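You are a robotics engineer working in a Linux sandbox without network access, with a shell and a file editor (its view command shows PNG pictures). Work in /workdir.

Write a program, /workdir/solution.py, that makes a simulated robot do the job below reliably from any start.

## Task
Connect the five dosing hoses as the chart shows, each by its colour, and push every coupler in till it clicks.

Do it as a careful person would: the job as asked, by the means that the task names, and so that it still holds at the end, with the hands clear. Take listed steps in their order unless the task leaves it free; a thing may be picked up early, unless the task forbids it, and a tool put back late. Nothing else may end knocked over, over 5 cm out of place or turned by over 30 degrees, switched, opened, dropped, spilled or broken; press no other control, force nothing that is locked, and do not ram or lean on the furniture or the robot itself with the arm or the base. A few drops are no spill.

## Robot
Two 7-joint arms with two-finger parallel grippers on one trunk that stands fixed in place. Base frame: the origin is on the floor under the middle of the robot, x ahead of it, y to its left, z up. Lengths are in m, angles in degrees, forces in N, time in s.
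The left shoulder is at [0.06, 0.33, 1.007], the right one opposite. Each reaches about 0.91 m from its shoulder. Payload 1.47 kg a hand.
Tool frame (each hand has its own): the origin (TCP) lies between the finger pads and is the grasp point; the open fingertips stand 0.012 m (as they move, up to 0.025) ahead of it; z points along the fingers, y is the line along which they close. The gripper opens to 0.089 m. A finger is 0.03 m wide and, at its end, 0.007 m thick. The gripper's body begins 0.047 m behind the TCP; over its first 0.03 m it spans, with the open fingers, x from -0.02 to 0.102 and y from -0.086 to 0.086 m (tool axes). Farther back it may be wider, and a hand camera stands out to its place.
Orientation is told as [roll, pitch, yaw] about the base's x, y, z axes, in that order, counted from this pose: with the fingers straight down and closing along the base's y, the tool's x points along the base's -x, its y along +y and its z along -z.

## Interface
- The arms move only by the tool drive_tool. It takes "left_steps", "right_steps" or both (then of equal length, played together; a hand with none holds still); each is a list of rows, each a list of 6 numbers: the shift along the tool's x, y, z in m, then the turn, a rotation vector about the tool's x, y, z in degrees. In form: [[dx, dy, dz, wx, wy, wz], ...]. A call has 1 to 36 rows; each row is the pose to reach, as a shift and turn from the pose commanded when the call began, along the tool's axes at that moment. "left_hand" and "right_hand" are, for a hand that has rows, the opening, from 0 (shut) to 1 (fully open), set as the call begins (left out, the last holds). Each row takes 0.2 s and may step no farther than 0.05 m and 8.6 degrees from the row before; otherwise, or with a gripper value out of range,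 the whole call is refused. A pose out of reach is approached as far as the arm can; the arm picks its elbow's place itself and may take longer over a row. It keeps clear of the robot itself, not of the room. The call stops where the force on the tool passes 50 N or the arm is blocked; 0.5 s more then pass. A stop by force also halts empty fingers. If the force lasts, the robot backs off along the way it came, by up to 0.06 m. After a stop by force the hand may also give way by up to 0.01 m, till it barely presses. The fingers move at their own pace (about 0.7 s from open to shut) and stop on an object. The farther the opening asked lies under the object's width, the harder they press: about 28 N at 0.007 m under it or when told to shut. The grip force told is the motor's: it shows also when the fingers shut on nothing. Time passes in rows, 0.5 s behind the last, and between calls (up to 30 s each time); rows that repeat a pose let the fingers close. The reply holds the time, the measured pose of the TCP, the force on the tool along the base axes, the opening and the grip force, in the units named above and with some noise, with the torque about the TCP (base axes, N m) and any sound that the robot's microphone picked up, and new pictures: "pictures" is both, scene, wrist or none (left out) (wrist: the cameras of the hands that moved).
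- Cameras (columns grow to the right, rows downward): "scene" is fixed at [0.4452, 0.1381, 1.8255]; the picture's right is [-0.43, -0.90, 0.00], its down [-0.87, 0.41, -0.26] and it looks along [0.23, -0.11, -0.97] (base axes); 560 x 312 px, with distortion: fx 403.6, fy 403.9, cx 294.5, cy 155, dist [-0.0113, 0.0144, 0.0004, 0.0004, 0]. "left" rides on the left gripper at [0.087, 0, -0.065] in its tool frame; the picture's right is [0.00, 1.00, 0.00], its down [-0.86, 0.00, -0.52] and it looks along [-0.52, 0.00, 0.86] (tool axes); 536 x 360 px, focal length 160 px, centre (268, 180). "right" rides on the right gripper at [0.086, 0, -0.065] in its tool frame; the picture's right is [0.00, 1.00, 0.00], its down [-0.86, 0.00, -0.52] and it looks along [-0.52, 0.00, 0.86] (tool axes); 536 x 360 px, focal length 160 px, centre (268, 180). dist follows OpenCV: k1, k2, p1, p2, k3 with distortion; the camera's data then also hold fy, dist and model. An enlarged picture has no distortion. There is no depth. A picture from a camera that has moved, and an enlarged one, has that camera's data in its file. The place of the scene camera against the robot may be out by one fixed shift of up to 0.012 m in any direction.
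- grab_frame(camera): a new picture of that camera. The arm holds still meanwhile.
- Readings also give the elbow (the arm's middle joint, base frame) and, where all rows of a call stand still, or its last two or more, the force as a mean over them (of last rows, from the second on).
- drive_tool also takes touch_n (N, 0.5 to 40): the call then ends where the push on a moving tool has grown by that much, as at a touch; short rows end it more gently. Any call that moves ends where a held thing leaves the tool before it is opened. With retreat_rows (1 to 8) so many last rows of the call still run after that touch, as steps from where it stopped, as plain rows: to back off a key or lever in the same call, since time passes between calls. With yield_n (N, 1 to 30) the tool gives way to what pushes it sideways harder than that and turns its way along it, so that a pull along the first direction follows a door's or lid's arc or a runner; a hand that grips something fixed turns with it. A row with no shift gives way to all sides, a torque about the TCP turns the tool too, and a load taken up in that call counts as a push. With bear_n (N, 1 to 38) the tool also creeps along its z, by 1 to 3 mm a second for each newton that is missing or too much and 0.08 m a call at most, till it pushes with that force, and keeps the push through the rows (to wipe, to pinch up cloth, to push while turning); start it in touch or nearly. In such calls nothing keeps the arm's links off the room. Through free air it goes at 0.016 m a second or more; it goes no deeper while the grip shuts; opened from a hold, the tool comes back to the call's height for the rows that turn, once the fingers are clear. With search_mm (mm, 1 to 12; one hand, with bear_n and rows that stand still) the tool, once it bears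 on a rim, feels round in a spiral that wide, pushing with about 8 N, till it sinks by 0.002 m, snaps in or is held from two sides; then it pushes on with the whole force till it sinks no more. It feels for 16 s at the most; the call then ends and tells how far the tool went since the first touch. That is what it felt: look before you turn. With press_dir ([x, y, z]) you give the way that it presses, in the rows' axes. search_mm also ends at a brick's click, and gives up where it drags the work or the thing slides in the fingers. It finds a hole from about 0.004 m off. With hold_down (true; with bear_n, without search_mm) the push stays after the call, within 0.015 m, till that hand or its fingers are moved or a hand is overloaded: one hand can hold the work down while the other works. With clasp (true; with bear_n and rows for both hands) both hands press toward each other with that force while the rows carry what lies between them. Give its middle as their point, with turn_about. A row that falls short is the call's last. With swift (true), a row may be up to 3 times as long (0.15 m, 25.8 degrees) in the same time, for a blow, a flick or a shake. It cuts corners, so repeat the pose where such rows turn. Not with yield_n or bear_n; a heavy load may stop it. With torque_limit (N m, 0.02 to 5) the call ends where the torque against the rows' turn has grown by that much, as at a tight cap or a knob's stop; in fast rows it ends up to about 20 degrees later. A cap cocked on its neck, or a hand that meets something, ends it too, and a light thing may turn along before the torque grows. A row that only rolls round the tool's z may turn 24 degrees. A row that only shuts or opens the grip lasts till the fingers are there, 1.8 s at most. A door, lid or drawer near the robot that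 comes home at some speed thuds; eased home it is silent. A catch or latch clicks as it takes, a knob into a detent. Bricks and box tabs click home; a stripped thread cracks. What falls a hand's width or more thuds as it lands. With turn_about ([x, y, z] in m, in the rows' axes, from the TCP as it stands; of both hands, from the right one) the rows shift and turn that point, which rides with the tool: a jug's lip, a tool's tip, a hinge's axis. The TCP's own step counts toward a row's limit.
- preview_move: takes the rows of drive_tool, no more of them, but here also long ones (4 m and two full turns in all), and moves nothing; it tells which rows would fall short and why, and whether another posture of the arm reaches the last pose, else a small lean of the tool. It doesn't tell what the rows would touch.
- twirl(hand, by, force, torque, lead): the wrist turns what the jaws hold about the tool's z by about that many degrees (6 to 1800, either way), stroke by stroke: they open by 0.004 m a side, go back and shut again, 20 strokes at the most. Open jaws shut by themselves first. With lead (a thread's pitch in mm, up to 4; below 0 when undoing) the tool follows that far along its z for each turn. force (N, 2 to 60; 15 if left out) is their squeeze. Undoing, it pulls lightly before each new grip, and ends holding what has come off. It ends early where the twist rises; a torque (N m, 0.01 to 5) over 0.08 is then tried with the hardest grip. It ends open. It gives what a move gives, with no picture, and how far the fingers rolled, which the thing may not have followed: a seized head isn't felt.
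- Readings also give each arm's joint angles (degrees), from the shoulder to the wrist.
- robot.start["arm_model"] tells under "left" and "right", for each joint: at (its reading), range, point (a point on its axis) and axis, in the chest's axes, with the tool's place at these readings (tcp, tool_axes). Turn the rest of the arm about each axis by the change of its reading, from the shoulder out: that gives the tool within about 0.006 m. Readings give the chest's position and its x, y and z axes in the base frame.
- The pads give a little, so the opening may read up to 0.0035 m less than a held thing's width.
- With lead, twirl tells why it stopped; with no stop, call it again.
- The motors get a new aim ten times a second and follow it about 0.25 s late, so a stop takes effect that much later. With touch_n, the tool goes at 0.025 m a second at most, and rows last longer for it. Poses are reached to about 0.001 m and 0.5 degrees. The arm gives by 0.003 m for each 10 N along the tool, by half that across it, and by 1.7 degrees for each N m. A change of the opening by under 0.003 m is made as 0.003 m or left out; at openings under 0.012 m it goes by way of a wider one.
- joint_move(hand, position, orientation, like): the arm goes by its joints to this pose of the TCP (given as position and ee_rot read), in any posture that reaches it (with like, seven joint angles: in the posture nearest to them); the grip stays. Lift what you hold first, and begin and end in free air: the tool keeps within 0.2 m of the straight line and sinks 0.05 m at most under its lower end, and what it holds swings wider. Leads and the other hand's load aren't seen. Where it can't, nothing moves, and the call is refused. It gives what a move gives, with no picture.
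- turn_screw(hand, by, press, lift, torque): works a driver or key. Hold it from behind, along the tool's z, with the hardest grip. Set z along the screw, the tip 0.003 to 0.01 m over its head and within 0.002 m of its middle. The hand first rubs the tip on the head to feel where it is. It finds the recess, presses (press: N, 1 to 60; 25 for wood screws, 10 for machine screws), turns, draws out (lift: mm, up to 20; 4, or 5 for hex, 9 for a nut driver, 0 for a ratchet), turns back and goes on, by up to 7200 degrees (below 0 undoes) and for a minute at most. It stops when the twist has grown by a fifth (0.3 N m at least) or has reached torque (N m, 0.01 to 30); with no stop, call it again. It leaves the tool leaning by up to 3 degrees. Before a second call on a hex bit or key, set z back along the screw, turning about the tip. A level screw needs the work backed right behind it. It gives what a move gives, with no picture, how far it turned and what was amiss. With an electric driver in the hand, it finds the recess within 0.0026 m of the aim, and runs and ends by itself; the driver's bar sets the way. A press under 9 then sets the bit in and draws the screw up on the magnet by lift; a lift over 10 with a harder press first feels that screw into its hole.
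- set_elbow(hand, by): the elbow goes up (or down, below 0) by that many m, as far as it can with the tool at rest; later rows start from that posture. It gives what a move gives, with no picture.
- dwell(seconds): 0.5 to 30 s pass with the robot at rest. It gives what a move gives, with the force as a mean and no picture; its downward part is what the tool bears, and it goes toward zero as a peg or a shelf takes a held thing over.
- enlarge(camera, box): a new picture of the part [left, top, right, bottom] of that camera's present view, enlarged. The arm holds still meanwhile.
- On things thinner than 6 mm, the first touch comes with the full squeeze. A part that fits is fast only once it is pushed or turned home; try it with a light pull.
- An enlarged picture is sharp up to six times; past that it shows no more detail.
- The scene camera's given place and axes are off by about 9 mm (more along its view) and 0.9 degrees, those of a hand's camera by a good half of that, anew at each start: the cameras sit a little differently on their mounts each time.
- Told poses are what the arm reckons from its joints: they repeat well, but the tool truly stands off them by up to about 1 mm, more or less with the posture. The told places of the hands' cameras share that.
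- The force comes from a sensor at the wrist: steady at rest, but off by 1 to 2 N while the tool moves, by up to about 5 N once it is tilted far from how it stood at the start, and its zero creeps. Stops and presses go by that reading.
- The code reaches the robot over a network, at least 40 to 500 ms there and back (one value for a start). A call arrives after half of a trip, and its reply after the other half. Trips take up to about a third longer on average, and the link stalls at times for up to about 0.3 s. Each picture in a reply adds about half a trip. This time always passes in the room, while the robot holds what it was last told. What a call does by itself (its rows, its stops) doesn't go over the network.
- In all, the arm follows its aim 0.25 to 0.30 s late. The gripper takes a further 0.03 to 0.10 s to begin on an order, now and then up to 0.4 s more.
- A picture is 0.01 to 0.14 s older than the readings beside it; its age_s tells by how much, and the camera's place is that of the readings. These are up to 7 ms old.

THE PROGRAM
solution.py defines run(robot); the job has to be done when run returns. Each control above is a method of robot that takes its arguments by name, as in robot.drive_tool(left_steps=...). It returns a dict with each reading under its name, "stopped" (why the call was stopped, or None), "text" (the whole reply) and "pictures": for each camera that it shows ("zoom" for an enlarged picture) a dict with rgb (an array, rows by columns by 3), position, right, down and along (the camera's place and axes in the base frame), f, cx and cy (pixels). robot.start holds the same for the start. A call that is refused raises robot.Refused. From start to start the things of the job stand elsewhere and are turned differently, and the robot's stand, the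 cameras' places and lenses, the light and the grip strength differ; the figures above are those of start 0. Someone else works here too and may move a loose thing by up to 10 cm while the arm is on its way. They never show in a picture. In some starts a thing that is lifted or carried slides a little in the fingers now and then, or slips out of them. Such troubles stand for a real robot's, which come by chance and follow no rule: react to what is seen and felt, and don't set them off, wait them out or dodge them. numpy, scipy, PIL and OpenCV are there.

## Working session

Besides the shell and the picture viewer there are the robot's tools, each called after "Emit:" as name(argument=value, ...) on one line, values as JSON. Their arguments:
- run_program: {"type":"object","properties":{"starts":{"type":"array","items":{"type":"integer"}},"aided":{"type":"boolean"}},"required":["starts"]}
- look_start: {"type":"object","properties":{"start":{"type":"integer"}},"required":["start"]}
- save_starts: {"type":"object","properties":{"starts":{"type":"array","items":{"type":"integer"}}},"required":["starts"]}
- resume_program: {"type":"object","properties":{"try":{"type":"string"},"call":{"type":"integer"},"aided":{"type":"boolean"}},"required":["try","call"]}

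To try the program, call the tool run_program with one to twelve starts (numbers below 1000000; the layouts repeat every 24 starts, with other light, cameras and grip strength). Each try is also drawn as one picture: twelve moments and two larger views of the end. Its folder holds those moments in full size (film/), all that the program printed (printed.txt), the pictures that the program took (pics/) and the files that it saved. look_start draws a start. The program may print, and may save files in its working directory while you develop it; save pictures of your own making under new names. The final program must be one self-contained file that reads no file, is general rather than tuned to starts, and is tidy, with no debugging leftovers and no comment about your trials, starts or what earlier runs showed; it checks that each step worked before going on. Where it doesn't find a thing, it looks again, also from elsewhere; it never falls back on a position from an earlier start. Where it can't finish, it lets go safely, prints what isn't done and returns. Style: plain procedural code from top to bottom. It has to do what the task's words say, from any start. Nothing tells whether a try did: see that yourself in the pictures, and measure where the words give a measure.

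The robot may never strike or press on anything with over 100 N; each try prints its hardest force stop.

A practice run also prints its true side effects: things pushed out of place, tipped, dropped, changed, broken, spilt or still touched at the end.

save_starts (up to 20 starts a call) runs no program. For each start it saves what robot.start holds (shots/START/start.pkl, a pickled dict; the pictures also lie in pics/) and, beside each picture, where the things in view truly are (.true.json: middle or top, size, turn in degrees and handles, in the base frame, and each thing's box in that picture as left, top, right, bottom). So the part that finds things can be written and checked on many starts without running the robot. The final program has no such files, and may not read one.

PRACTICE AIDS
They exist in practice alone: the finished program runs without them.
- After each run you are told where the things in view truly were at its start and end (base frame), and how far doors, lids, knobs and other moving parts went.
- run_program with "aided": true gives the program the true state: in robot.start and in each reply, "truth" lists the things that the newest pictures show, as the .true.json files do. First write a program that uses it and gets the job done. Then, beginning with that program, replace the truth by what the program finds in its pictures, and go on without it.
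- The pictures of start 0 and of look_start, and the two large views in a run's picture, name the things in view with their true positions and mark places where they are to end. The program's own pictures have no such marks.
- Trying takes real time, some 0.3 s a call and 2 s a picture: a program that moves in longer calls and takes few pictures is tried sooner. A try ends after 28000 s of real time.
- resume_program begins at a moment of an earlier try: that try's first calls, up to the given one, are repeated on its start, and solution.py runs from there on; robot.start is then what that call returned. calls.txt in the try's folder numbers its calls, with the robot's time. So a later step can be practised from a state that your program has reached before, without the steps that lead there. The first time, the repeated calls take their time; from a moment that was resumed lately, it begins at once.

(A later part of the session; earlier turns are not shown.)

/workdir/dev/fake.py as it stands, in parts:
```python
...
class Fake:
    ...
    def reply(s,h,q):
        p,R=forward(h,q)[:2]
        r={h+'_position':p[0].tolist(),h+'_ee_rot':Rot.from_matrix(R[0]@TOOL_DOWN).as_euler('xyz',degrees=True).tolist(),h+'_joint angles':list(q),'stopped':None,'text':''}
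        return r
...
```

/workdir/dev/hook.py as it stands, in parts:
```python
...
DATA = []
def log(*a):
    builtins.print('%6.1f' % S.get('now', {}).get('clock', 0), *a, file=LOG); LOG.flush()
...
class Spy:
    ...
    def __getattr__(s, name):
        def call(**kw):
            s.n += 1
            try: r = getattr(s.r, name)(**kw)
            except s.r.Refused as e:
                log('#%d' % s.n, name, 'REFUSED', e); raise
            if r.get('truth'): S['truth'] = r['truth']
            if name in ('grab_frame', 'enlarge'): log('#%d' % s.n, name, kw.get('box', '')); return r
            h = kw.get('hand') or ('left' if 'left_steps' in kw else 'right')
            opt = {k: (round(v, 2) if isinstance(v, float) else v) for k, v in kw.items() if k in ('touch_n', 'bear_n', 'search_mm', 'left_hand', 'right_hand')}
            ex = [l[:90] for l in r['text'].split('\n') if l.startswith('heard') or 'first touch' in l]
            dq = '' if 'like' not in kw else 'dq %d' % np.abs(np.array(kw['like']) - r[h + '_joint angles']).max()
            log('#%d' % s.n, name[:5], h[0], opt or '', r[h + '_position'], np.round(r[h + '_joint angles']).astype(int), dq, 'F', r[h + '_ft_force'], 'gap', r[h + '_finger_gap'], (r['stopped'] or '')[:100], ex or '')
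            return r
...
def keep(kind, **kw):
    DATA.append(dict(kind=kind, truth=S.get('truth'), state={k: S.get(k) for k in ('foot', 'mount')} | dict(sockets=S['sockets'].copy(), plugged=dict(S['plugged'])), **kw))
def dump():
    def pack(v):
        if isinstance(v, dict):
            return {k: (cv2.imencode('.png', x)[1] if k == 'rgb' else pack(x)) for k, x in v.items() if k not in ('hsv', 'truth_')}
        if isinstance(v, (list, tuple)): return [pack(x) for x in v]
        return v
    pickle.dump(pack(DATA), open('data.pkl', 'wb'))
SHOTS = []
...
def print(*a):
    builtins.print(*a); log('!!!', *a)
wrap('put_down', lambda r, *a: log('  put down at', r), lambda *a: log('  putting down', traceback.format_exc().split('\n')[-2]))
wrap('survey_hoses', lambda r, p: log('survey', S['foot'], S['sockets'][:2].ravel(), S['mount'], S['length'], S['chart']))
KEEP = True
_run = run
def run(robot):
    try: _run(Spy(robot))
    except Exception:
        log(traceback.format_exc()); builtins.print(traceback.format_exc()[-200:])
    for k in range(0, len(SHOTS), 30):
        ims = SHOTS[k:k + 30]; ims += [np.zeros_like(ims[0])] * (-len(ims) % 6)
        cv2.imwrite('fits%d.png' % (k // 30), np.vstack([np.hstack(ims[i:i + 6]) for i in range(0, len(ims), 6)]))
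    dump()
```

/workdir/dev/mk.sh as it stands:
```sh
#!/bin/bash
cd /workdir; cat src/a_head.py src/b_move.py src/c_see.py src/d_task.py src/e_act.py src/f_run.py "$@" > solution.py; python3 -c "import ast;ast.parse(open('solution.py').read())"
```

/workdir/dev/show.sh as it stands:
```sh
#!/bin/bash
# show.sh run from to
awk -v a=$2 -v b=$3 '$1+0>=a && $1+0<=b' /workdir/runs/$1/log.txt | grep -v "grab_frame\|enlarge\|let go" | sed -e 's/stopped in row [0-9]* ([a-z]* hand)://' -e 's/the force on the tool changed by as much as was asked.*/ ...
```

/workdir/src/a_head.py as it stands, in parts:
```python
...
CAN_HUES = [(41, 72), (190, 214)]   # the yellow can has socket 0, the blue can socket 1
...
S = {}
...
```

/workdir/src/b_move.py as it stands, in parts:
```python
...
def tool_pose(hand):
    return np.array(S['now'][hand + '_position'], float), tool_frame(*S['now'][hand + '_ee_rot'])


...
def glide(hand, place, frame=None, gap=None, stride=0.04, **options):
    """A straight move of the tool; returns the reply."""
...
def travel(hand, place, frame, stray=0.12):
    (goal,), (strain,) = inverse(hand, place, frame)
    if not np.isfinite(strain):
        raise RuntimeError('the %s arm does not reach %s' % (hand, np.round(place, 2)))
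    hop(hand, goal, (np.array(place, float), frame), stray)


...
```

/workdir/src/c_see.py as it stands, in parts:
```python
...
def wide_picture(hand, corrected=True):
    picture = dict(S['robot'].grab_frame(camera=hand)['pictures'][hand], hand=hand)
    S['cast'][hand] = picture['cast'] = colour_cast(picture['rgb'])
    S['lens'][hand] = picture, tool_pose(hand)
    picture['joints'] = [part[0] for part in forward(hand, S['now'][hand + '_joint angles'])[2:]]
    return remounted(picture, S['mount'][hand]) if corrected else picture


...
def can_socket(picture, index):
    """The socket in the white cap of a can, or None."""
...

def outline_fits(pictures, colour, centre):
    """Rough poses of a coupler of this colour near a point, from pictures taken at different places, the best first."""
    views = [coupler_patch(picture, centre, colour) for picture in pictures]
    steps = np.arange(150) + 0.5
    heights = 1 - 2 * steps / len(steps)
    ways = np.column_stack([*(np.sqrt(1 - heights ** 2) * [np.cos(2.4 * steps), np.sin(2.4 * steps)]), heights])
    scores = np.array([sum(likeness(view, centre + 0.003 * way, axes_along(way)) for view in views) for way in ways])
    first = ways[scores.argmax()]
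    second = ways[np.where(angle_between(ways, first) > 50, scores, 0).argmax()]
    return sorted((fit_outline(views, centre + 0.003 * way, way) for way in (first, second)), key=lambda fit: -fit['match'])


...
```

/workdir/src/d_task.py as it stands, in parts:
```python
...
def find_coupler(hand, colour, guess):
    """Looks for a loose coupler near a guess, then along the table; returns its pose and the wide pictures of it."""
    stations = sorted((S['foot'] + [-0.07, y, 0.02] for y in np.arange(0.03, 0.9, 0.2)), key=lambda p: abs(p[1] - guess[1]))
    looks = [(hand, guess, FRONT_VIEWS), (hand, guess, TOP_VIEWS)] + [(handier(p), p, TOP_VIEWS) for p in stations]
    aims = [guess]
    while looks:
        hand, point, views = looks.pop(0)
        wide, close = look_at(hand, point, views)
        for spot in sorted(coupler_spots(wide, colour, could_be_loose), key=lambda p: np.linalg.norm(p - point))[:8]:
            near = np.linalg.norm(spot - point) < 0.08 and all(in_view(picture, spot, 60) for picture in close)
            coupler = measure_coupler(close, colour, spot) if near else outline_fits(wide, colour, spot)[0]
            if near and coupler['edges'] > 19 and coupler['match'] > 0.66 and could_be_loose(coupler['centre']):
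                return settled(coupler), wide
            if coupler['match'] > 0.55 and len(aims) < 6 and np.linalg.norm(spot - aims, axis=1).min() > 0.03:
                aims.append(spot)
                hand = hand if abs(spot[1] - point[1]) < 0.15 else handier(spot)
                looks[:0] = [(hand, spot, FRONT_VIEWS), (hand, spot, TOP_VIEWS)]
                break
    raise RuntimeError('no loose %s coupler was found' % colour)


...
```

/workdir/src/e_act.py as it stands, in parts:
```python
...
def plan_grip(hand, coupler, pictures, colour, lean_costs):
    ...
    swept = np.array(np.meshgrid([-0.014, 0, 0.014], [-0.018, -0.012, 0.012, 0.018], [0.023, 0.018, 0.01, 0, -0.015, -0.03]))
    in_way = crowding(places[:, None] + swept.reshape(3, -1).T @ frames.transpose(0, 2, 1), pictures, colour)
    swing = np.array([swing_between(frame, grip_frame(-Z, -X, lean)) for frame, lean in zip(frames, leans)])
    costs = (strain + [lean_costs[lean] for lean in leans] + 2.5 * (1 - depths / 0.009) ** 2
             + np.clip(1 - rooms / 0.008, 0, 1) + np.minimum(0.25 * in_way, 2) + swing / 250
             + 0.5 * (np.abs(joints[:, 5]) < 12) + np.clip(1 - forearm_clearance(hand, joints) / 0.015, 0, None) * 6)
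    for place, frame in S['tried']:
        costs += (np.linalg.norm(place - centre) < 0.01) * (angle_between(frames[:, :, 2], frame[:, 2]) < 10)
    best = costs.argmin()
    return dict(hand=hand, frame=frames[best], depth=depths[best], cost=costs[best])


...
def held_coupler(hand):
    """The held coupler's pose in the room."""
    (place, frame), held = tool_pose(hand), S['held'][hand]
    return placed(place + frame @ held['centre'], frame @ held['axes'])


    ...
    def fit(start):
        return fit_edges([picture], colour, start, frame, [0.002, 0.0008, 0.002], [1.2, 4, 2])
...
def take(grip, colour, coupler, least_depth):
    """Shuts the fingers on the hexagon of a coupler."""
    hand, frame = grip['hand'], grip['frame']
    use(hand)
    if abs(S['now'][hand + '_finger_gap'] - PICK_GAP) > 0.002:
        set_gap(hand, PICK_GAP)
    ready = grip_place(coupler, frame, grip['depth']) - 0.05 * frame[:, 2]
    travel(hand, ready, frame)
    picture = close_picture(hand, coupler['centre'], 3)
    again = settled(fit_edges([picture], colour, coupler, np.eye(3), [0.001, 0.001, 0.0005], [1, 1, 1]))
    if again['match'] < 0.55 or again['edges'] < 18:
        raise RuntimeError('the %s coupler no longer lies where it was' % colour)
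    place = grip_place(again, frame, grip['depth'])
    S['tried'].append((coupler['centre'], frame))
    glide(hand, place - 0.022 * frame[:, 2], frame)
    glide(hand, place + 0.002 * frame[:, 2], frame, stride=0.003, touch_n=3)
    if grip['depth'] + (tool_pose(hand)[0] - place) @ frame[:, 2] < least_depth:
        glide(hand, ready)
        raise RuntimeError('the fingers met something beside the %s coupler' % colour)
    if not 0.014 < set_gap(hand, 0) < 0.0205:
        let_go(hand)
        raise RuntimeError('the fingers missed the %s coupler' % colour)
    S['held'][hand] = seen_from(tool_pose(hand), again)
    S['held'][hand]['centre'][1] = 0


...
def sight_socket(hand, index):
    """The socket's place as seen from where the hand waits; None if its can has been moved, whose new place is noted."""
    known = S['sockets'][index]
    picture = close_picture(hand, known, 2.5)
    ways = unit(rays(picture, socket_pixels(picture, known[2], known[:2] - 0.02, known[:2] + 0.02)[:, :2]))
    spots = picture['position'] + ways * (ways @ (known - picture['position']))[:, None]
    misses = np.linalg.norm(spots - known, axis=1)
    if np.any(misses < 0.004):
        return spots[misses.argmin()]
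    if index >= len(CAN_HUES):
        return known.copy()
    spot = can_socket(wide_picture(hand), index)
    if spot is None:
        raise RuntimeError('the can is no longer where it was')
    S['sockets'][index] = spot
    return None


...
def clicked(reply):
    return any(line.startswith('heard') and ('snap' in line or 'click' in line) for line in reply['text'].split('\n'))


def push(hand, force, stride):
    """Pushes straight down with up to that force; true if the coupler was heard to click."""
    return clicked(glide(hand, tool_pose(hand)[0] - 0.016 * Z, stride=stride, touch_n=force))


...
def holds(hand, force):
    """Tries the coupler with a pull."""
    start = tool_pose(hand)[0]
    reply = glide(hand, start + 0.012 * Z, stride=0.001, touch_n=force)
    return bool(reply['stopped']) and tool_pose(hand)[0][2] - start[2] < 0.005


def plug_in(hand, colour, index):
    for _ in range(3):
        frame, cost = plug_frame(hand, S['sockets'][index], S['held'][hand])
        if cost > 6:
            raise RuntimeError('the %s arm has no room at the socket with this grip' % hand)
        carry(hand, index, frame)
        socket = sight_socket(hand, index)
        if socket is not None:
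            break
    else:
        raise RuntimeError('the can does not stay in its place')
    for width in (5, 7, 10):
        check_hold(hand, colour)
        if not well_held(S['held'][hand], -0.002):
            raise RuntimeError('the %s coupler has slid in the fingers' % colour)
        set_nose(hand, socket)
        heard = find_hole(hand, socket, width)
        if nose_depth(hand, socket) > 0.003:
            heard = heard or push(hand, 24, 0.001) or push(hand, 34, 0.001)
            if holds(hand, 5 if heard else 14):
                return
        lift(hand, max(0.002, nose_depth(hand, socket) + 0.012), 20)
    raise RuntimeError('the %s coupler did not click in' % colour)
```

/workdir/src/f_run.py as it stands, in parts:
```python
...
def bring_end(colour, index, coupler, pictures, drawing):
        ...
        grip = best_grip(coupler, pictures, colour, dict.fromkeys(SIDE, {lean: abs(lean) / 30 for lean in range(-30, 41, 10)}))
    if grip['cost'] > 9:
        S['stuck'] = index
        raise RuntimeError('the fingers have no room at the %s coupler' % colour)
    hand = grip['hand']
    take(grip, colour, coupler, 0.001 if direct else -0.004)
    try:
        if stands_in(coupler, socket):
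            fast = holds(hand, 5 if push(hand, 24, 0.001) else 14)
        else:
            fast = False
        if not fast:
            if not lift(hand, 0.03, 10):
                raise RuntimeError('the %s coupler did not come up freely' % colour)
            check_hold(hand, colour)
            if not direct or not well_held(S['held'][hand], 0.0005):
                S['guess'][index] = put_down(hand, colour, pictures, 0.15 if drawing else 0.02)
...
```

View /workdir/v/a.png

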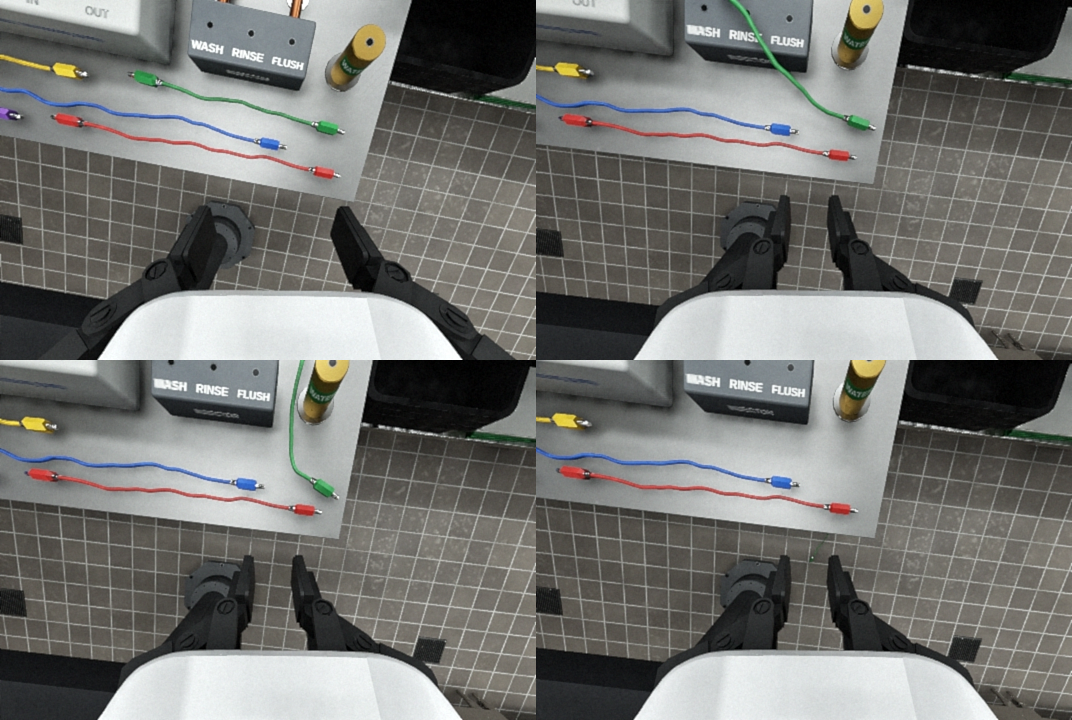

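```bash
cd /workdir; python3 - <<'EOF'
def sub(p,*pairs):
    s=open(p).read()
    for a,b in pairs:
        assert s.count(a)==1,(p,a,s.count(a))
        s=s.replace(a,b)
    open(p,'w').write(s)
sub('src/e_act.py',
('''    """Pushes straight down with up to that force; true if the coupler was heard to click."""
    return clicked(glide(hand, tool_pose(hand)[0] - 0.016 * Z, stride=stride, touch_n=force))''',
'''    """Pushes straight down till that force is reached; true if the coupler was heard to click."""
    return clicked(glide(hand, tool_pose(hand)[0] - 35 * stride * Z, stride=stride, touch_n=force))'''),
("heard = heard or push(hand, 24, 0.001) or push(hand, 34, 0.001)\n            if holds(hand, 5 if heard else 14):",
 "heard = heard or push(hand, 25, 0.0015) or push(hand, 34, 0.0015)\n            if holds(hand, 4 if heard else 7):"),
("reply = glide(hand, start + 0.012 * Z, stride=0.001, touch_n=force)\n    return bool(reply['stopped']) and tool_pose(hand)[0][2] - start[2] < 0.005",
 "reply = glide(hand, start + 0.02 * Z, stride=0.001, touch_n=force)\n    return bool(reply['stopped']) and tool_pose(hand)[0][2] - start[2] < 0.003"),
('''    if index >= len(CAN_HUES):
        return known.copy()
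    spot = can_socket(wide_picture(hand), index)
    if spot is None:
        raise RuntimeError('the can is no longer where it was')
''','''    spot = can_socket(wide_picture(hand), index) if index < len(CAN_HUES) else None
    if spot is None or np.linalg.norm(spot - known) < 0.004:
        return known.copy()
'''),
("    if again['match'] < 0.55 or again['edges'] < 18:","    if certainty(again) < 1.15:"),
("    best = costs.argmin()\n    travel(hand, places[best] + 0.03 * Z, frame, stray=0.04)",
 "    best = costs.argmin()\n    glide(hand, tool_pose(hand)[0] + 0.01 * Z - max(0, held_coupler(hand)['centre'][0] - S['foot'][0] + 0.08) * X, stride=0.02)\n    travel(hand, places[best] + 0.03 * Z, frame, stray=0.04)"),
)
sub('src/f_run.py',("holds(hand, 5 if push(hand, 24, 0.001) else 14)","holds(hand, 4 if push(hand, 25, 0.0015) else 7)"))
sub('src/d_task.py',("near and coupler['edges'] > 19 and coupler['match'] > 0.66 and","near and certainty(coupler) > 1.35 and"))
sub('src/c_see.py',('''def outline_fits(''','''def certainty(fit):
    """How well edges and colour together bear a fit out: about 1.7 for a coupler in plain view, under 1 for none."""
    return fit['edges'] / 40 + fit['match']


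def outline_fits('''))
sub('dev/hook.py',
("            s.n += 1\n","            s.n += 1\n            if S['now']['clock'] > LIMIT: raise KeyboardInterrupt\n"),
("    except Exception:\n        log(traceback.format_exc());","    except KeyboardInterrupt: builtins.print('TIME LIMIT')\n    except Exception:\n        log(traceback.format_exc());"),
("KEEP = True","KEEP = True\nLIMIT = 1000"),
("    DATA.append(dict(kind=kind, truth=S.get('truth'), state={k: S.get(k) for k in ('foot', 'mount')} | dict(sockets=S['sockets'].copy(), plugged=dict(S['plugged'])), **kw))\ndef dump():\n",
 "    DATA.append(dump(dict(kind=kind, clock=S['now']['clock'], truth=S.get('truth'), state={k: S.get(k) for k in ('foot', 'mount')} | dict(sockets=S['sockets'].copy(), plugged=dict(S['plugged'])), **kw)))\ndef dump(item):\n"),
("    pickle.dump(pack(DATA), open('data.pkl', 'wb'))","    return pack(item)"),
("cv2.imencode('.png', x)[1]","cv2.imencode('.jpg', x, [1, 97])[1]"),
("    dump()\n","    pickle.dump(DATA, open('data.pkl', 'wb'))\n"),
("    builtins.print(*a); log('!!!', *a)","    builtins.print(' '.join(map(str, a))[:70]); log('!!!', *a)"),
)
EOF
dev/mk.sh dev/hook.py; rm -rf runs/015_*/pics runs/00*/pics; df -h . | tail -1; free -m
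```

```text
/dev/vda        252G  2.9G   79G   4% /
               total        used        free      shared  buff/cache   available
Mem:            3984         383        3259          13         572        3601
Swap:              0           0           0
```

Emit:
run_program(starts=[0,8,11,12,21,5], aided=true)

```text
start 0: the program ran to its end; ended at 749 s after 375 calls; force stops 0; side effects: none; picture: runs/016_start0/film.png
truly, at the start (base frame, m): blue dosing hose middle [0.605, 0.061, 0.744]; blue coupler middle [0.601, 0.324, 0.748], turned -29.0 degrees; blue coupler middle [0.609, -0.202, 0.748], turned -26.0 degrees; green dosing hose middle [0.652, -0.264, 0.744]; green coupler middle [0.662, -0.116, 0.748], turned -31.0 degrees; green coupler middle [0.641, -0.411, 0.748], turned -16.0 degrees; red dosing hose middle [0.587, -0.198, 0.744]; red coupler middle [0.578, 0.015, 0.748], turned 6.0 degrees; red coupler middle [0.596, -0.411, 0.748], turned 2.0 degrees; yellow dosing hose middle [0.644, 0.201, 0.744]; yellow coupler middle [0.627, 0.433, 0.748], turned 17.0 degrees; yellow coupler middle [0.662, -0.031, 0.748], turned 34.0 degrees; purple dosing hose middle [0.571, 0.265, 0.744]; purple coupler middle [0.578, 0.438, 0.748], turned -19.0 degrees; purple coupler middle [0.565, 0.092, 0.748], turned -18.0 degrees; rinse aid jerrycan middle [0.769, 0.259, 0.823], turned -88.0 degrees
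truly, at the end (base frame, m): blue dosing hose middle [0.743, 0.09, 0.98]; blue coupler middle [0.727, 0.257, 0.909], turned -5.0 degrees; blue coupler middle [0.726, -0.034, 0.823], turned 168.0 degrees; green dosing hose middle [0.733, -0.366, 0.891]; green coupler middle [0.73, -0.328, 0.798], turned 76.0 degrees; green coupler middle [0.73, -0.415, 0.823], turned 175.0 degrees; red dosing hose middle [0.735, -0.091, 0.899]; red coupler middle [0.726, 0.054, 0.823], turned -14.0 degrees; red coupler middle [0.73, -0.222, 0.798], turned 127.0 degrees; yellow dosing hose middle [0.747, 0.249, 0.964]; yellow coupler middle [0.757, 0.403, 0.909], turned 3.0 degrees; yellow coupler middle [0.727, 0.126, 0.823], turned 144.0 degrees; purple dosing hose middle [0.732, -0.196, 0.896]; purple coupler middle [0.726, -0.106, 0.824], turned 46.0 degrees; purple coupler middle [0.73, -0.275, 0.798], turned -180.0 degrees; cutlery polisher stop button middle [0.564, 0.62, 0.77], slid to -0.0 (shut 0.0, open 0.004)
truly, parts that move: cutlery polisher stop button slides from 0 (shut) to 4 (open) mm: -0 at the start, -0 to -0 on the way, -0 at the end
All five hoses are connected.

start 8: the program ran to its end; ended at 1002 s after 806 calls; force stops 0; side effects: none; picture: runs/016_start8/film.png
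truly, at the start (base frame, m): blue dosing hose middle [0.61, -0.13, 0.744]; blue coupler middle [0.599, 0.133, 0.748], turned -27.0 degrees; blue coupler middle [0.62, -0.392, 0.748], turned -25.0 degrees; green dosing hose middle [0.631, -0.389, 0.744]; green coupler middle [0.639, -0.241, 0.748], turned -31.0 degrees; green coupler middle [0.621, -0.537, 0.748], turned -16.0 degrees; red dosing hose middle [0.574, -0.307, 0.744]; red coupler middle [0.566, -0.094, 0.748], turned 5.0 degrees; red coupler middle [0.582, -0.519, 0.748], turned 2.0 degrees; yellow dosing hose middle [0.641, 0.098, 0.744]; yellow coupler middle [0.635, 0.331, 0.748], turned 15.0 degrees; yellow coupler middle [0.649, -0.135, 0.748], turned 29.0 degrees; purple dosing hose middle [0.582, 0.159, 0.744]; purple coupler middle [0.589, 0.332, 0.748], turned -19.0 degrees; purple coupler middle [0.577, -0.013, 0.748], turned -18.0 degrees
truly, at the end (base frame, m): blue dosing hose middle [0.731, -0.006, 0.98]; blue coupler middle [0.713, 0.163, 0.909], turned -12.0 degrees; blue coupler middle [0.727, -0.134, 0.823], turned 158.0 degrees; green dosing hose middle [0.772, -0.444, 0.859]; green coupler middle [0.812, -0.358, 0.765], turned -43.0 degrees; green coupler middle [0.73, -0.515, 0.823], turned 170.0 degrees; red dosing hose middle [0.73, -0.19, 0.899]; red coupler middle [0.726, -0.046, 0.823], turned 15.0 degrees; red coupler middle [0.73, -0.322, 0.798], turned 123.0 degrees; yellow dosing hose middle [0.729, 0.144, 0.97]; yellow coupler middle [0.714, 0.293, 0.909], turned -3.0 degrees; yellow coupler middle [0.726, 0.026, 0.828], turned 172.0 degrees; purple dosing hose middle [0.737, -0.296, 0.895]; purple coupler middle [0.727, -0.206, 0.823], turned 38.0 degrees; purple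 coupler middle [0.73, -0.375, 0.798], turned -178.0 degrees; cutlery polisher stop button middle [0.564, 0.52, 0.77], slid to -0.0 (shut 0.0, open 0.004)
truly, parts that move: cutlery polisher stop button slides from 0 (shut) to 4 (open) mm: -0 at the start, -0 to -0 on the way, -0 at the end
green hose: no loose green coupler was found
green hose: no loose green coupler was found
green hose: no loose green coupler was found
green hose: no loose green coupler was found
green hose: no loose green coupler was found
green hose: no loose green coupler was found
blue hose: the fingers met something beside the blue coupler
blue hose: the fingers met something beside the blue coupler
green hose: no loose green coupler was found
TIME LIMIT

start 11: the program ran to its end; ended at 931 s after 509 calls; force stops 0; side effects: none; picture: runs/016_start11/film.png
truly, at the start (base frame, m): blue dosing hose middle [0.667, 0.033, 0.744]; blue coupler middle [0.691, 0.295, 0.748], turned 18.0 degrees; blue coupler middle [0.67, -0.229, 0.748], turned 39.0 degrees; green dosing hose middle [0.668, -0.293, 0.744]; green coupler middle [0.648, -0.146, 0.748], turned 14.0 degrees; green coupler middle [0.695, -0.439, 0.748], turned 27.0 degrees; red dosing hose middle [0.577, -0.231, 0.744]; red coupler middle [0.574, -0.018, 0.748], turned 4.0 degrees; red coupler middle [0.58, -0.444, 0.748], turned 1.0 degrees; yellow dosing hose middle [0.631, 0.231, 0.744]; yellow coupler middle [0.623, 0.463, 0.748], turned 15.0 degrees; yellow coupler middle [0.639, -0.002, 0.748], turned 32.0 degrees; purple dosing hose middle [0.566, 0.275, 0.744]; purple coupler middle [0.57, 0.448, 0.748], turned -18.0 degrees; purple coupler middle [0.563, 0.102, 0.748], turned -17.0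 degrees
truly, at the end (base frame, m): blue dosing hose middle [0.754, 0.096, 0.979]; blue coupler middle [0.759, 0.266, 0.909], turned -5.0 degrees; blue coupler middle [0.726, -0.034, 0.823], turned 130.0 degrees; green dosing hose middle [0.733, -0.365, 0.891]; green coupler middle [0.73, -0.328, 0.798], turned 29.0 degrees; green coupler middle [0.73, -0.415, 0.823], turned -156.0 degrees; red dosing hose middle [0.733, -0.091, 0.899]; red coupler middle [0.726, 0.054, 0.823], turned -15.0 degrees; red coupler middle [0.73, -0.222, 0.798], turned 112.0 degrees; yellow dosing hose middle [0.743, 0.248, 0.964]; yellow coupler middle [0.753, 0.404, 0.909], turned -20.0 degrees; yellow coupler middle [0.727, 0.126, 0.823], turned 140.0 degrees; purple dosing hose middle [0.73, -0.194, 0.896]; purple coupler middle [0.726, -0.106, 0.823], turned 73.0 degrees; purple coupler middle [0.73, -0.275, 0.798], turned -179.0 degrees; cutlery polisher stop button middle [0.564, 0.62, 0.77], slid to -0.0 (shut 0.0, open 0.004)
truly, parts that move: cutlery polisher stop button slides from 0 (shut) to 4 (open) mm: -0 at the start, -0 to -0 on the way, -0 at the end
yellow hose: the yellow coupler did not come up freely
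All five hoses are connected.

start 12: the program ran to its end; ended at 626 s after 397 calls; force stops 0; side effects: none; picture: runs/016_start12/film.png
truly, at the start (base frame, m): blue dosing hose middle [0.607, 0.037, 0.744]; blue coupler middle [0.611, 0.3, 0.748], turned -31.0 degrees; blue coupler middle [0.601, -0.226, 0.748], turned -28.0 degrees; green dosing hose middle [0.654, -0.164, 0.744]; green coupler middle [0.663, -0.016, 0.748], turned -31.0 degrees; green coupler middle [0.643, -0.312, 0.748], turned -16.0 degrees; red dosing hose middle [0.575, -0.11, 0.744]; red coupler middle [0.577, 0.103, 0.748], turned 3.0 degrees; red coupler middle [0.572, -0.323, 0.748], turned -1.0 degrees; yellow dosing hose middle [0.644, 0.333, 0.744]; yellow coupler middle [0.638, 0.566, 0.748], turned 15.0 degrees; yellow coupler middle [0.651, 0.1, 0.748], turned 31.0 degrees; purple dosing hose middle [0.574, 0.379, 0.744]; purple coupler middle [0.58, 0.552, 0.748], turned -19.0 degrees; purple coupler middle [0.569, 0.206, 0.748], turned -18.0 degrees; rinse aid jerrycan middle [0.78, 0.359, 0.823], turned -91.0 degrees
truly, at the end (base frame, m): blue dosing hose middle [0.736, 0.193, 0.981]; blue coupler middle [0.739, 0.36, 0.909], turned -1.0 degrees; blue coupler middle [0.726, 0.066, 0.823], turned 95.0 degrees; green dosing hose middle [0.733, -0.266, 0.891]; green coupler middle [0.73, -0.228, 0.798], turned 76.0 degrees; green coupler middle [0.73, -0.315, 0.823], turned 180.0 degrees; red dosing hose middle [0.726, 0.01, 0.9]; red coupler middle [0.726, 0.153, 0.823], turned -16.0 degrees; red coupler middle [0.73, -0.122, 0.798], turned 128.0 degrees; yellow dosing hose middle [0.746, 0.339, 0.967]; yellow coupler middle [0.757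, 0.488, 0.909], turned -15.0 degrees; yellow coupler middle [0.726, 0.226, 0.823], turned 147.0 degrees; purple dosing hose middle [0.734, -0.095, 0.895]; purple coupler middle [0.726, -0.006, 0.823], turned 71.0 degrees; purple coupler middle [0.73, -0.175, 0.798], turned 159.0 degrees
truly, parts that move: cutlery polisher stop button slides from 0 (shut) to 4 (open) mm: -0 at the start, -0 to -0 on the way, -0 at the end
All five hoses are connected.

start 21: the program ran to its end; ended at 592 s after 405 calls; force stops 0; side effects: none; picture: runs/016_start21/film.png
truly, at the start (base frame, m): blue dosing hose middle [0.617, -0.082, 0.744]; blue coupler middle [0.614, 0.181, 0.748], turned -29.0 degrees; blue coupler middle [0.619, -0.345, 0.748], turned -26.0 degrees; green dosing hose middle [0.672, -0.358, 0.744]; green coupler middle [0.65, -0.212, 0.748], turned 28.0 degrees; green coupler middle [0.693, -0.505, 0.748], turned 16.0 degrees; red dosing hose middle [0.572, -0.312, 0.744]; red coupler middle [0.586, -0.1, 0.748], turned 0.0 degrees; red coupler middle [0.558, -0.525, 0.748], turned -4.0 degrees; yellow dosing hose middle [0.643, 0.118, 0.744]; yellow coupler middle [0.635, 0.35, 0.748], turned 15.0 degrees; yellow coupler middle [0.652, -0.115, 0.748], turned 31.0 degrees; purple dosing hose middle [0.586, 0.177, 0.744]; purple coupler middle [0.597, 0.35, 0.748], turned -20.0 degrees; purple coupler middle [0.575, 0.005, 0.748], turned -20.0 degrees; rinse aid jerrycan middle [0.761, 0.163, 0.823], turned -87.0 degrees
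truly, at the end (base frame, m): blue dosing hose middle [0.732, -0.008, 0.981]; blue coupler middle [0.719, 0.16, 0.909], turned -10.0 degrees; blue coupler middle [0.727, -0.134, 0.823], turned 158.0 degrees; green dosing hose middle [0.737, -0.466, 0.891]; green coupler middle [0.73, -0.428, 0.798], turned 32.0 degrees; green coupler middle [0.73, -0.515, 0.823], turned 172.0 degrees; red dosing hose middle [0.73, -0.19, 0.899]; red coupler middle [0.726, -0.046, 0.823], turned 11.0 degrees; red coupler middle [0.73, -0.322, 0.798], turned 91.0 degrees; yellow dosing hose middle [0.757, 0.144, 0.965]; yellow coupler middle [0.776, 0.296, 0.909], turned -1.0 degrees; yellow coupler middle [0.727, 0.026, 0.823], turned 148.0 degrees; purple dosing hose middle [0.735, -0.296, 0.895]; purple coupler middle [0.727, -0.206, 0.823], turned 41.0 degrees; purple coupler middle [0.73, -0.375, 0.798], turned 180.0 degrees; cutlery polisher stop button middle [0.564, 0.52, 0.77], slid to -0.0 (shut 0.0, open 0.004)
truly, parts that move: cutlery polisher stop button slides from 0 (shut) to 4 (open) mm: -0 at the start, -0 to -0 on the way, -0 at the end
All five hoses are connected.

start 5: the program ran to its end; ended at 716 s after 521 calls; force stops 0; side effects: none; picture: runs/016_start5/film.png
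truly, at the start (base frame, m): blue dosing hose middle [0.614, -0.103, 0.744]; blue coupler middle [0.607, 0.16, 0.748], turned -28.0 degrees; blue coupler middle [0.62, -0.366, 0.748], turned -26.0 degrees; green dosing hose middle [0.643, -0.315, 0.744]; green coupler middle [0.647, -0.167, 0.748], turned -29.0 degrees; green coupler middle [0.638, -0.463, 0.748], turned -14.0 degrees; red dosing hose middle [0.578, -0.247, 0.744]; red coupler middle [0.566, -0.034, 0.748], turned 7.0 degrees; red coupler middle [0.59, -0.459, 0.748], turned 3.0 degrees; yellow dosing hose middle [0.625, 0.173, 0.744]; yellow coupler middle [0.617, 0.406, 0.748], turned 15.0 degrees; yellow coupler middle [0.634, -0.06, 0.748], turned 31.0 degrees; purple dosing hose middle [0.567, 0.225, 0.744]; purple coupler middle [0.573, 0.398, 0.748], turned -19.0 degrees; purple coupler middle [0.561, 0.052, 0.748], turned -18.0 degrees
truly, at the end (base frame, m): blue dosing hose middle [0.738, 0.045, 0.979]; blue coupler middle [0.733, 0.215, 0.909], turned -6.0 degrees; blue coupler middle [0.726, -0.084, 0.823], turned 145.0 degrees; green dosing hose middle [0.735, -0.418, 0.891]; green coupler middle [0.73, -0.378, 0.798], turned 66.0 degrees; green coupler middle [0.73, -0.466, 0.823], turned 171.0 degrees; red dosing hose middle [0.733, -0.141, 0.899]; red coupler middle [0.726, 0.004, 0.823], turned -15.0 degrees; red coupler middle [0.73, -0.272, 0.798], turned 121.0 degrees; yellow dosing hose middle [0.742, 0.19, 0.967]; yellow coupler middle [0.742, 0.339, 0.909], turned 0.0 degrees; yellow coupler middle [0.726, 0.076, 0.823], turned 142.0 degrees; purple dosing hose middle [0.731, -0.247, 0.895]; purple coupler middle [0.726, -0.156, 0.823], turned 40.0 degrees; purple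 coupler middle [0.73, -0.325, 0.798], turned -179.0 degrees; cutlery polisher stop button middle [0.564, 0.57, 0.77], slid to -0.0 (shut 0.0, open 0.004)
truly, parts that move: cutlery polisher stop button slides from 0 (shut) to 4 (open) mm: -0 at the start, -0 to -0 on the way, -0 at the end
yellow hose: the socket of a can was not found
yellow hose: the socket of a can was not found
yellow hose: the socket of a can was not found
yellow hose: the socket of a can was not found
yellow hose: the socket of a can was not found
yellow hose: the socket of a can was not found
yellow hose: the socket of a can was not found
Not fully connected: yellow.
```

```bash
cd /workdir; for s in 0 5 8 11 12 21; do echo "-- $s"; grep "measure green" runs/016_start$s/log.txt | cut -c1-110; grep -c "put down" runs/016_start$s/log.txt;  grep "seated" runs/016_start$s/log.txt | awk '{printf "%s:%s ",$3,substr($4,1,1)}'; echo; done; python3 dev/t29.py runs/016 | grep "hole\|snaps"; grep -n "=== END yellow" runs/016_start8/log.txt | cut -c1-100
```

```text
-- 0
  64.8   measure green [ 0.6403 -0.4106  0.748 ] [-0.08 -1.    0.  ] edges 35 match 0.90 err [-0.7  0.4  0. ] 
 140.0   measure green [ 0.7504 -0.2124  0.8053] [ 0.01  0.73 -0.68] edges 36 match 0.87 err [-0.6  0.6  0.3] 
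0
9:T 9:T 8:T 8:T 8:T 7:T 7:T 7:T 6:F 6:T 6:T 5:F 5:T 5:T 4:F 4:T 4:T 3:T 3:T 3:T 2:F 2:T 2:T 1:F 1:T 1:T 0:F 0:T 0:T 
-- 5
  50.1   measure green [ 0.6381 -0.4634  0.7482] [-0.03 -1.    0.01] edges 37 match 0.90 err [ 0.1 -0.4  0.2] 
 103.9   measure green [ 0.7598 -0.265   0.8051] [ 0.02  0.73 -0.68] edges 37 match 0.86 err [0.8 0.  0.1] til
0
9:T 9:T 8:T 8:T 8:T 7:F 7:T 7:T 6:T 6:T 6:T 5:F 5:T 5:T 4:T 4:T 4:T 3:F 3:T 3:T 2:F 2:T 2:T 1:F 1:T 1:T 0:F 0:F 0:F 9:T 9:T 8:T 8:T 8:T 7:F 7:T 7:T 6:T 6:T 6:T 5:F 5:T 5:T 4:T 4:T 4:T 3:F 3:T 3:T 2:F 2:T 2:T 1:F 1:T 1:T 
-- 8
  54.6   measure green [ 0.6222 -0.5366  0.7474] [-0.06 -1.    0.  ] edges 28 match 0.87 err [ 1.2  0.4 -0.6] 
5
9:T 9:T 7:T 7:T 7:T 6:F 6:T 6:T 5:T 5:T 5:T 4:F 4:T 4:T 3:T 3:T 3:T 2:F 2:T 2:T 1:F 1:T 1:T 0:F 0:F 0:F 
-- 11
  55.7   measure green [ 0.6948 -0.4389  0.7492] [ 0.21 -0.98 -0.  ] edges 33 match 0.90 err [-0.2  0.1  1.2] 
  91.8   measure green [ 0.654  -0.4467  0.7489] [ 0.17 -0.98  0.01] edges 34 match 0.90 err [ 0.  -0.7  0.9] 
 126.2   measure green [ 0.6335 -0.4453  0.7491] [ 0.13 -0.99  0.01] edges 34 match 0.90 err [-0.5 -0.3  1.1] 
 200.6   measure green [ 0.6472 -0.2557  0.7652] [-0.29  0.44 -0.85] edges 39 match 0.83 err [0.2 0.3 1.2] til
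6
9:T 9:T 8:T 8:T 8:T 7:T 7:T 7:T 6:F 6:T 6:T 5:T 5:T 5:T 4:F 4:T 4:T 3:F 3:T 3:T 2:T 2:T 2:T 1:F 1:T 1:T 0:T 0:T 0:T 
-- 12
  52.2   measure green [ 0.643  -0.3101  0.7483] [-0.07 -1.    0.  ] edges 34 match 0.90 err [-0.   1.9  0.3] 
 108.7   measure green [ 0.7426 -0.1054  0.7997] [ 0.01  0.77 -0.64] edges 37 match 0.88 err [-0.4  1.6  0.7] 
1
9:T 9:T 8:T 8:T 8:T 7:T 7:T 7:T 6:F 6:T 6:T 5:F 5:T 5:T 4:F 4:T 4:T 3:T 3:T 3:T 2:F 2:T 2:T 1:F 1:T 1:T 0:T 0:T 0:T 
-- 21
  51.6   measure green [ 0.6936 -0.5051  0.7484] [ 0.15 -0.99  0.  ] edges 29 match 0.90 err [ 0.6 -0.1  0.4] 
  82.9   measure green [ 0.6544 -0.5248  0.7489] [ 0.13 -0.99  0.01] edges 34 match 0.90 err [ 0.4 -0.8  0.9] 
 136.7   measure green [ 0.7862 -0.3292  0.7855] [ 0.12  0.62 -0.78] edges 36 match 0.82 err [ 0.2 -1.2  0.5] 
2
9:T 9:T 8:F 8:T 8:T 7:T 7:T 7:T 6:T 6:T 6:T 5:F 5:T 5:T 4:T 4:T 4:T 3:T 3:T 3:T 2:F 2:T 2:T 1:F 1:T 1:T 0:F 0:T 0:T 
  hole n 10 searched 4.0 search ok 4 direct depth [-8.3 -8.  -7.9 -5.3 -3.9]
  snaps 10 pops 0 other sounds {'snap'}
  hole n 12 searched 5.0 search ok 4 direct depth [-9.1 -6.9 -6.6 -6.1 -5.2]
  snaps 11 pops 1 other sounds {'pop', 'snap'}
  hole n 10 searched 4.0 search ok 4 direct depth [-9.4 -7.8 -5.2 -4.2 -3.8]
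  snaps 10 pops 0 other sounds {'snap'}
  hole n 10 searched 4.0 search ok 4 direct depth [-7.7 -7.6 -7.  -5.1 -4. ]
  snaps 10 pops 0 other sounds {'snap'}
  hole n 10 searched 6.0 search ok 6 direct depth [-7.8 -7.6 -6.7 -5.6 -5. ]
  snaps 10 pops 0 other sounds {'snap'}
  hole n 9 searched 3.0 search ok 3 direct depth [-7.9 -7.4 -6.6 -4.8 -3.9]
  snaps 8 pops 0 other sounds {'snap'}
389: 324.4 === END yellow [9] [[0.635, 0.329, 0.749], [0.649, -0.134, 0.75]]
429: 361.9 === END yellow [9] [[0.626, 0.33, 0.749], [0.649, -0.134, 0.75]]
467: 399.6 === END yellow [9] [[0.616, 0.35, 0.749], [0.649, -0.134, 0.75]]
506: 438.0 === END yellow [9] [[0.606, 0.351, 0.749], [0.649, -0.134, 0.75]]
556: 487.0 === END yellow [0, 9] [[0.607, 0.353, 0.749], [0.664, -0.037, 0.761]]
```

```bash
cd /workdir; h() { dev/show.sh "$@" | grep -v "joint\|leans\|spots" | sed -e 's/\[[- 0-9]*\] F/F/' | cut -c1-135; echo; }; h 016_start8 324 400 | grep "measure\|grip\|held\|touch_n': 3\|put\|hand': 0.0"; h 016_start8 520 560;  grep -B16 -A3 "pop" runs/016_start11/log.txt | grep -v enlarge | sed -e 's/  */ /g' -e 's/\[[- 0-9]*\] F/F/' | cut -c1-135
```

```text
 334.1 measure yellow [0.6351 0.3311 0.7473] [-0.05 1. 0.03] edges 31 match 0.89 err [ 0.1 0.1 -0.7] tilt 92/90
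 334.1 grip left cost 4.90 depth -0.002 lean 10 z [ 0.37 0.19 -0.91]
 334.1 grip right cost inf depth -0.002 lean 10 z [ 0.37 0.19 -0.91]
 334.1 grip left cost 3.43 depth 0.000 lean 0 z [ 0.38 0.02 -0.92]
 334.1 grip right cost inf depth -0.002 lean 0 z [ 0.5 0.02 -0.87]
 347.0 #338 drive l {'touch_n': 3} [0.6259, 0.3201, 0.7708] F [-1.5, -0.1, 0.1] gap 0.0227 
 349.2 #339 drive l {'left_hand': 0.0} [0.6258, 0.3206, 0.7706] F [-1.5, 0.0, -0.1] gap 0.0164 
 352.8 held [-0.0088 0.0003 0.0242] lean 0.8 moved [0. 0.3 0.7] short 0.0068 edges 31 match 0.71 err [ 0. -1.3 -0.2] tilt 90/90
 352.8 putting down NoneType: None
 356.0 #344 drive l {'touch_n': 3} [0.6182, 0.3213, 0.7708] F [-1.4, 0.1, 0.5] gap 0.0164 TOUCH
 361.9 put down at [0.6265 0.3297 0.7488]
 372.3 measure yellow [0.6273 0.3309 0.7479] [-0.06 1. 0.02] edges 32 match 0.91 err [ 0.3 -0.1 -0.1] tilt 91/90
 372.3 grip left cost 3.50 depth 0.000 lean 10 z [ 0.24 0.19 -0.95]
 372.3 grip right cost inf depth -0.002 lean 10 z [ 0.37 0.19 -0.91]
 372.3 grip left cost 2.88 depth 0.003 lean 0 z [ 0.26 0.01 -0.97]
 372.3 grip right cost inf depth -0.002 lean 0 z [ 0.5 0.03 -0.87]
 384.1 #363 drive l {'touch_n': 3} [0.6225, 0.3216, 0.7688] F [-1.1, -0.1, 0.0] gap 0.0231 TOUCH
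 386.9 #364 drive l {'left_hand': 0.0} [0.6225, 0.3216, 0.7688] F [-1.0, -0.1, 0.1] gap 0.0175 
 390.5 held [-0.0085 0.0005 0.0213] lean 0.1 moved [-0.1 0.5 0.7] short 0.0065 edges 32 match 0.71 err [-0.4 -1.1 -0.3] tilt 90/90
 390.5 putting down NoneType: None
 393.7 #369 drive l {'touch_n': 3} [0.6124, 0.3417, 0.7689] F [-1.1, 0.1, 0.5] gap 0.0175 TOUCH
 399.6 put down at [0.6165 0.3499 0.7487]
 520.2 #455 drive r {'touch_n': 2.5} [0.7083, 0.0198, 0.8491] F [0.2, -0.6, -0.5] gap 0.0171 TOUCH
 523.0 nose [ 0.4 0.4 -1. ] tilt 0.4
 523.0 #456 drive r {'touch_n': 7} [0.7082, 0.0194, 0.8464] F [1.0, -0.5, 0.2] gap 0.0168 TOUCH
 524.9 push 7 False [ 0.3 0. -3.7] [0.03, -0.01, 0.01]
 524.9 hole [ 0.3 0. -3.7]
 524.9 #457 drive r {'touch_n': 25} [0.7081, 0.0198, 0.8403] F [-1.4, -1.9, 1.7] gap 0.0164 TOUCH
 529.4 push 25 False [ 1.7 1. -9. ] [0.09, -0.06, 0.0]
 529.4 #458 drive r {'touch_n': 34} [0.7091, 0.0197, 0.8376] F [-1.9, -2.3, 1.5] gap 0.0161 TOUCH
 534.5 push 34 False [ 4.7 1.8 -10.3] [0.14, -0.15, -0.01]
 534.5 #459 drive r {'touch_n': 7} [0.7091, 0.0197, 0.8377] F [-0.5, -1.5, -4.5] gap 0.0161 TOUCH
 536.4 holds 7 True
 536.4 #460 drive r {'right_hand': 0.34} [0.7091, 0.0196, 0.8377] F [0.9, -0.2, -0.4] gap 0.0301 
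 538.1 #461 drive r [0.6726, 0.0068, 0.8478] F [0.6, -0.1, 0.0] gap 0.0301 
 539.6 === END blue [0, 2, 9] [[0.6, 0.129, 0.751], [0.621, -0.391, 0.75]]
 553.2 measure blue [0.5993 0.1333 0.7472] [-0.05 1. 0.01] edges 28 match 0.91 err [ 0.3 0.3 -0.8] tilt 91/90
 553.2 grip left cost 2.00 depth 0.005 lean 10 z [-0.01 0.17 -0.98]
 553.2 grip right cost 2.19 depth 0.005 lean 10 z [-0.01 0.17 -0.98]
 553.2 #474 drive l {'left_hand': 0.26} [0.4894, 0.1993, 0.9107] F [-1.0, 0.1, 0.3] gap 0.0231 
 560.0 refit moved [-0.2 -0.4 -1. ] turned 1.1 edges 36 match 0.87 err [ 0.1 -0.2 -0.4] tilt 91/90
 560.0 #477 drive l [0.5997, 0.1175, 0.7892] F [-1.1, 0.1, -0.1] gap 0.0231 

 711.9 held [-0.0084 -0.0003 0.0175] lean 15.6 moved [ 0.5 -0.3 0. ] short 0.0047 edges 33 match 0.69 err [-0.8 -0.2 0.5] tilt 58/59
 711.9 #382 joint r [0.6387, -0.206, 0.8362] [ 9 22 4 130 7 -7 -42] dq 0 F [0.2, -0.7, 0.9] gap 0.0184 
 715.3 #383 joint r [0.6395, -0.1645, 0.842] [ 13 31 1 135 -4 -42 -11] dq 0 F [-0.4, -0.5, 0.2] gap 0.0184 
 717.2 #384 joint r [0.6453, -0.1645, 0.8383] [ 24 48 0 128 19 -70 -2] dq 0 F [-0.2, -0.4, 0.2] gap 0.0184 
 718.9 socket 6 [ 0.7299 -0.2222 0.786 ] [ 0.1 0.4 -0. ]
 718.9 held [-0.0087 -0.0008 0.0171] lean 15.6 moved [-0.2 -0.5 -0.4] short 0.0048 edges 30 match 0.66 err [0.4 0.5 0.4] tilt 0/1
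 718.9 #387 drive r [0.7124, -0.2244, 0.8347] F [-0.2, -0.2, 0.3] gap 0.0184 
 722.9 #388 drive r {'touch_n': 2.5} [0.7163, -0.2235, 0.8235] F [-0.1, -0.1, 0.8] gap 0.0184 stopped in row 9 (right hand): the force 
 725.7 nose [ 0.4 0.7 -2.5] tilt 0.1
 725.7 #389 drive r {'touch_n': 7} [0.7162, -0.2235, 0.8189] F [0.6, 0.5, -2.5] gap 0.0184 stopped in row 6 (right hand): the force on 
 727.8 push 7 False [ 0.3 0.7 -7.1] [-0.05, 0.08, 0.01]
 727.8 hole [ 0.3 0.7 -7.1]
 727.8 #390 drive r {'touch_n': 25} [0.7172, -0.2236, 0.8105] F [-0.3, 0.9, -7.8] gap 0.018 stopped in row 19 (right hand): the force o
 732.4 push 25 True [ 2.2 0.8 -15.1] [0.0, 0.11, 0.08]
 732.4 #391 drive r {'touch_n': 4} [0.7188, -0.2237, 0.8235] F [-3.8, -0.3, 4.7] gap 0.018 stopped in row 5 (right hand): the force on 
 734.2 holds 4 False
 734.2 #392 drive r {'touch_n': 20} [0.7181, -0.2236, 0.8286] F [-0.3, 0.0, 0.6] gap 0.018 
```

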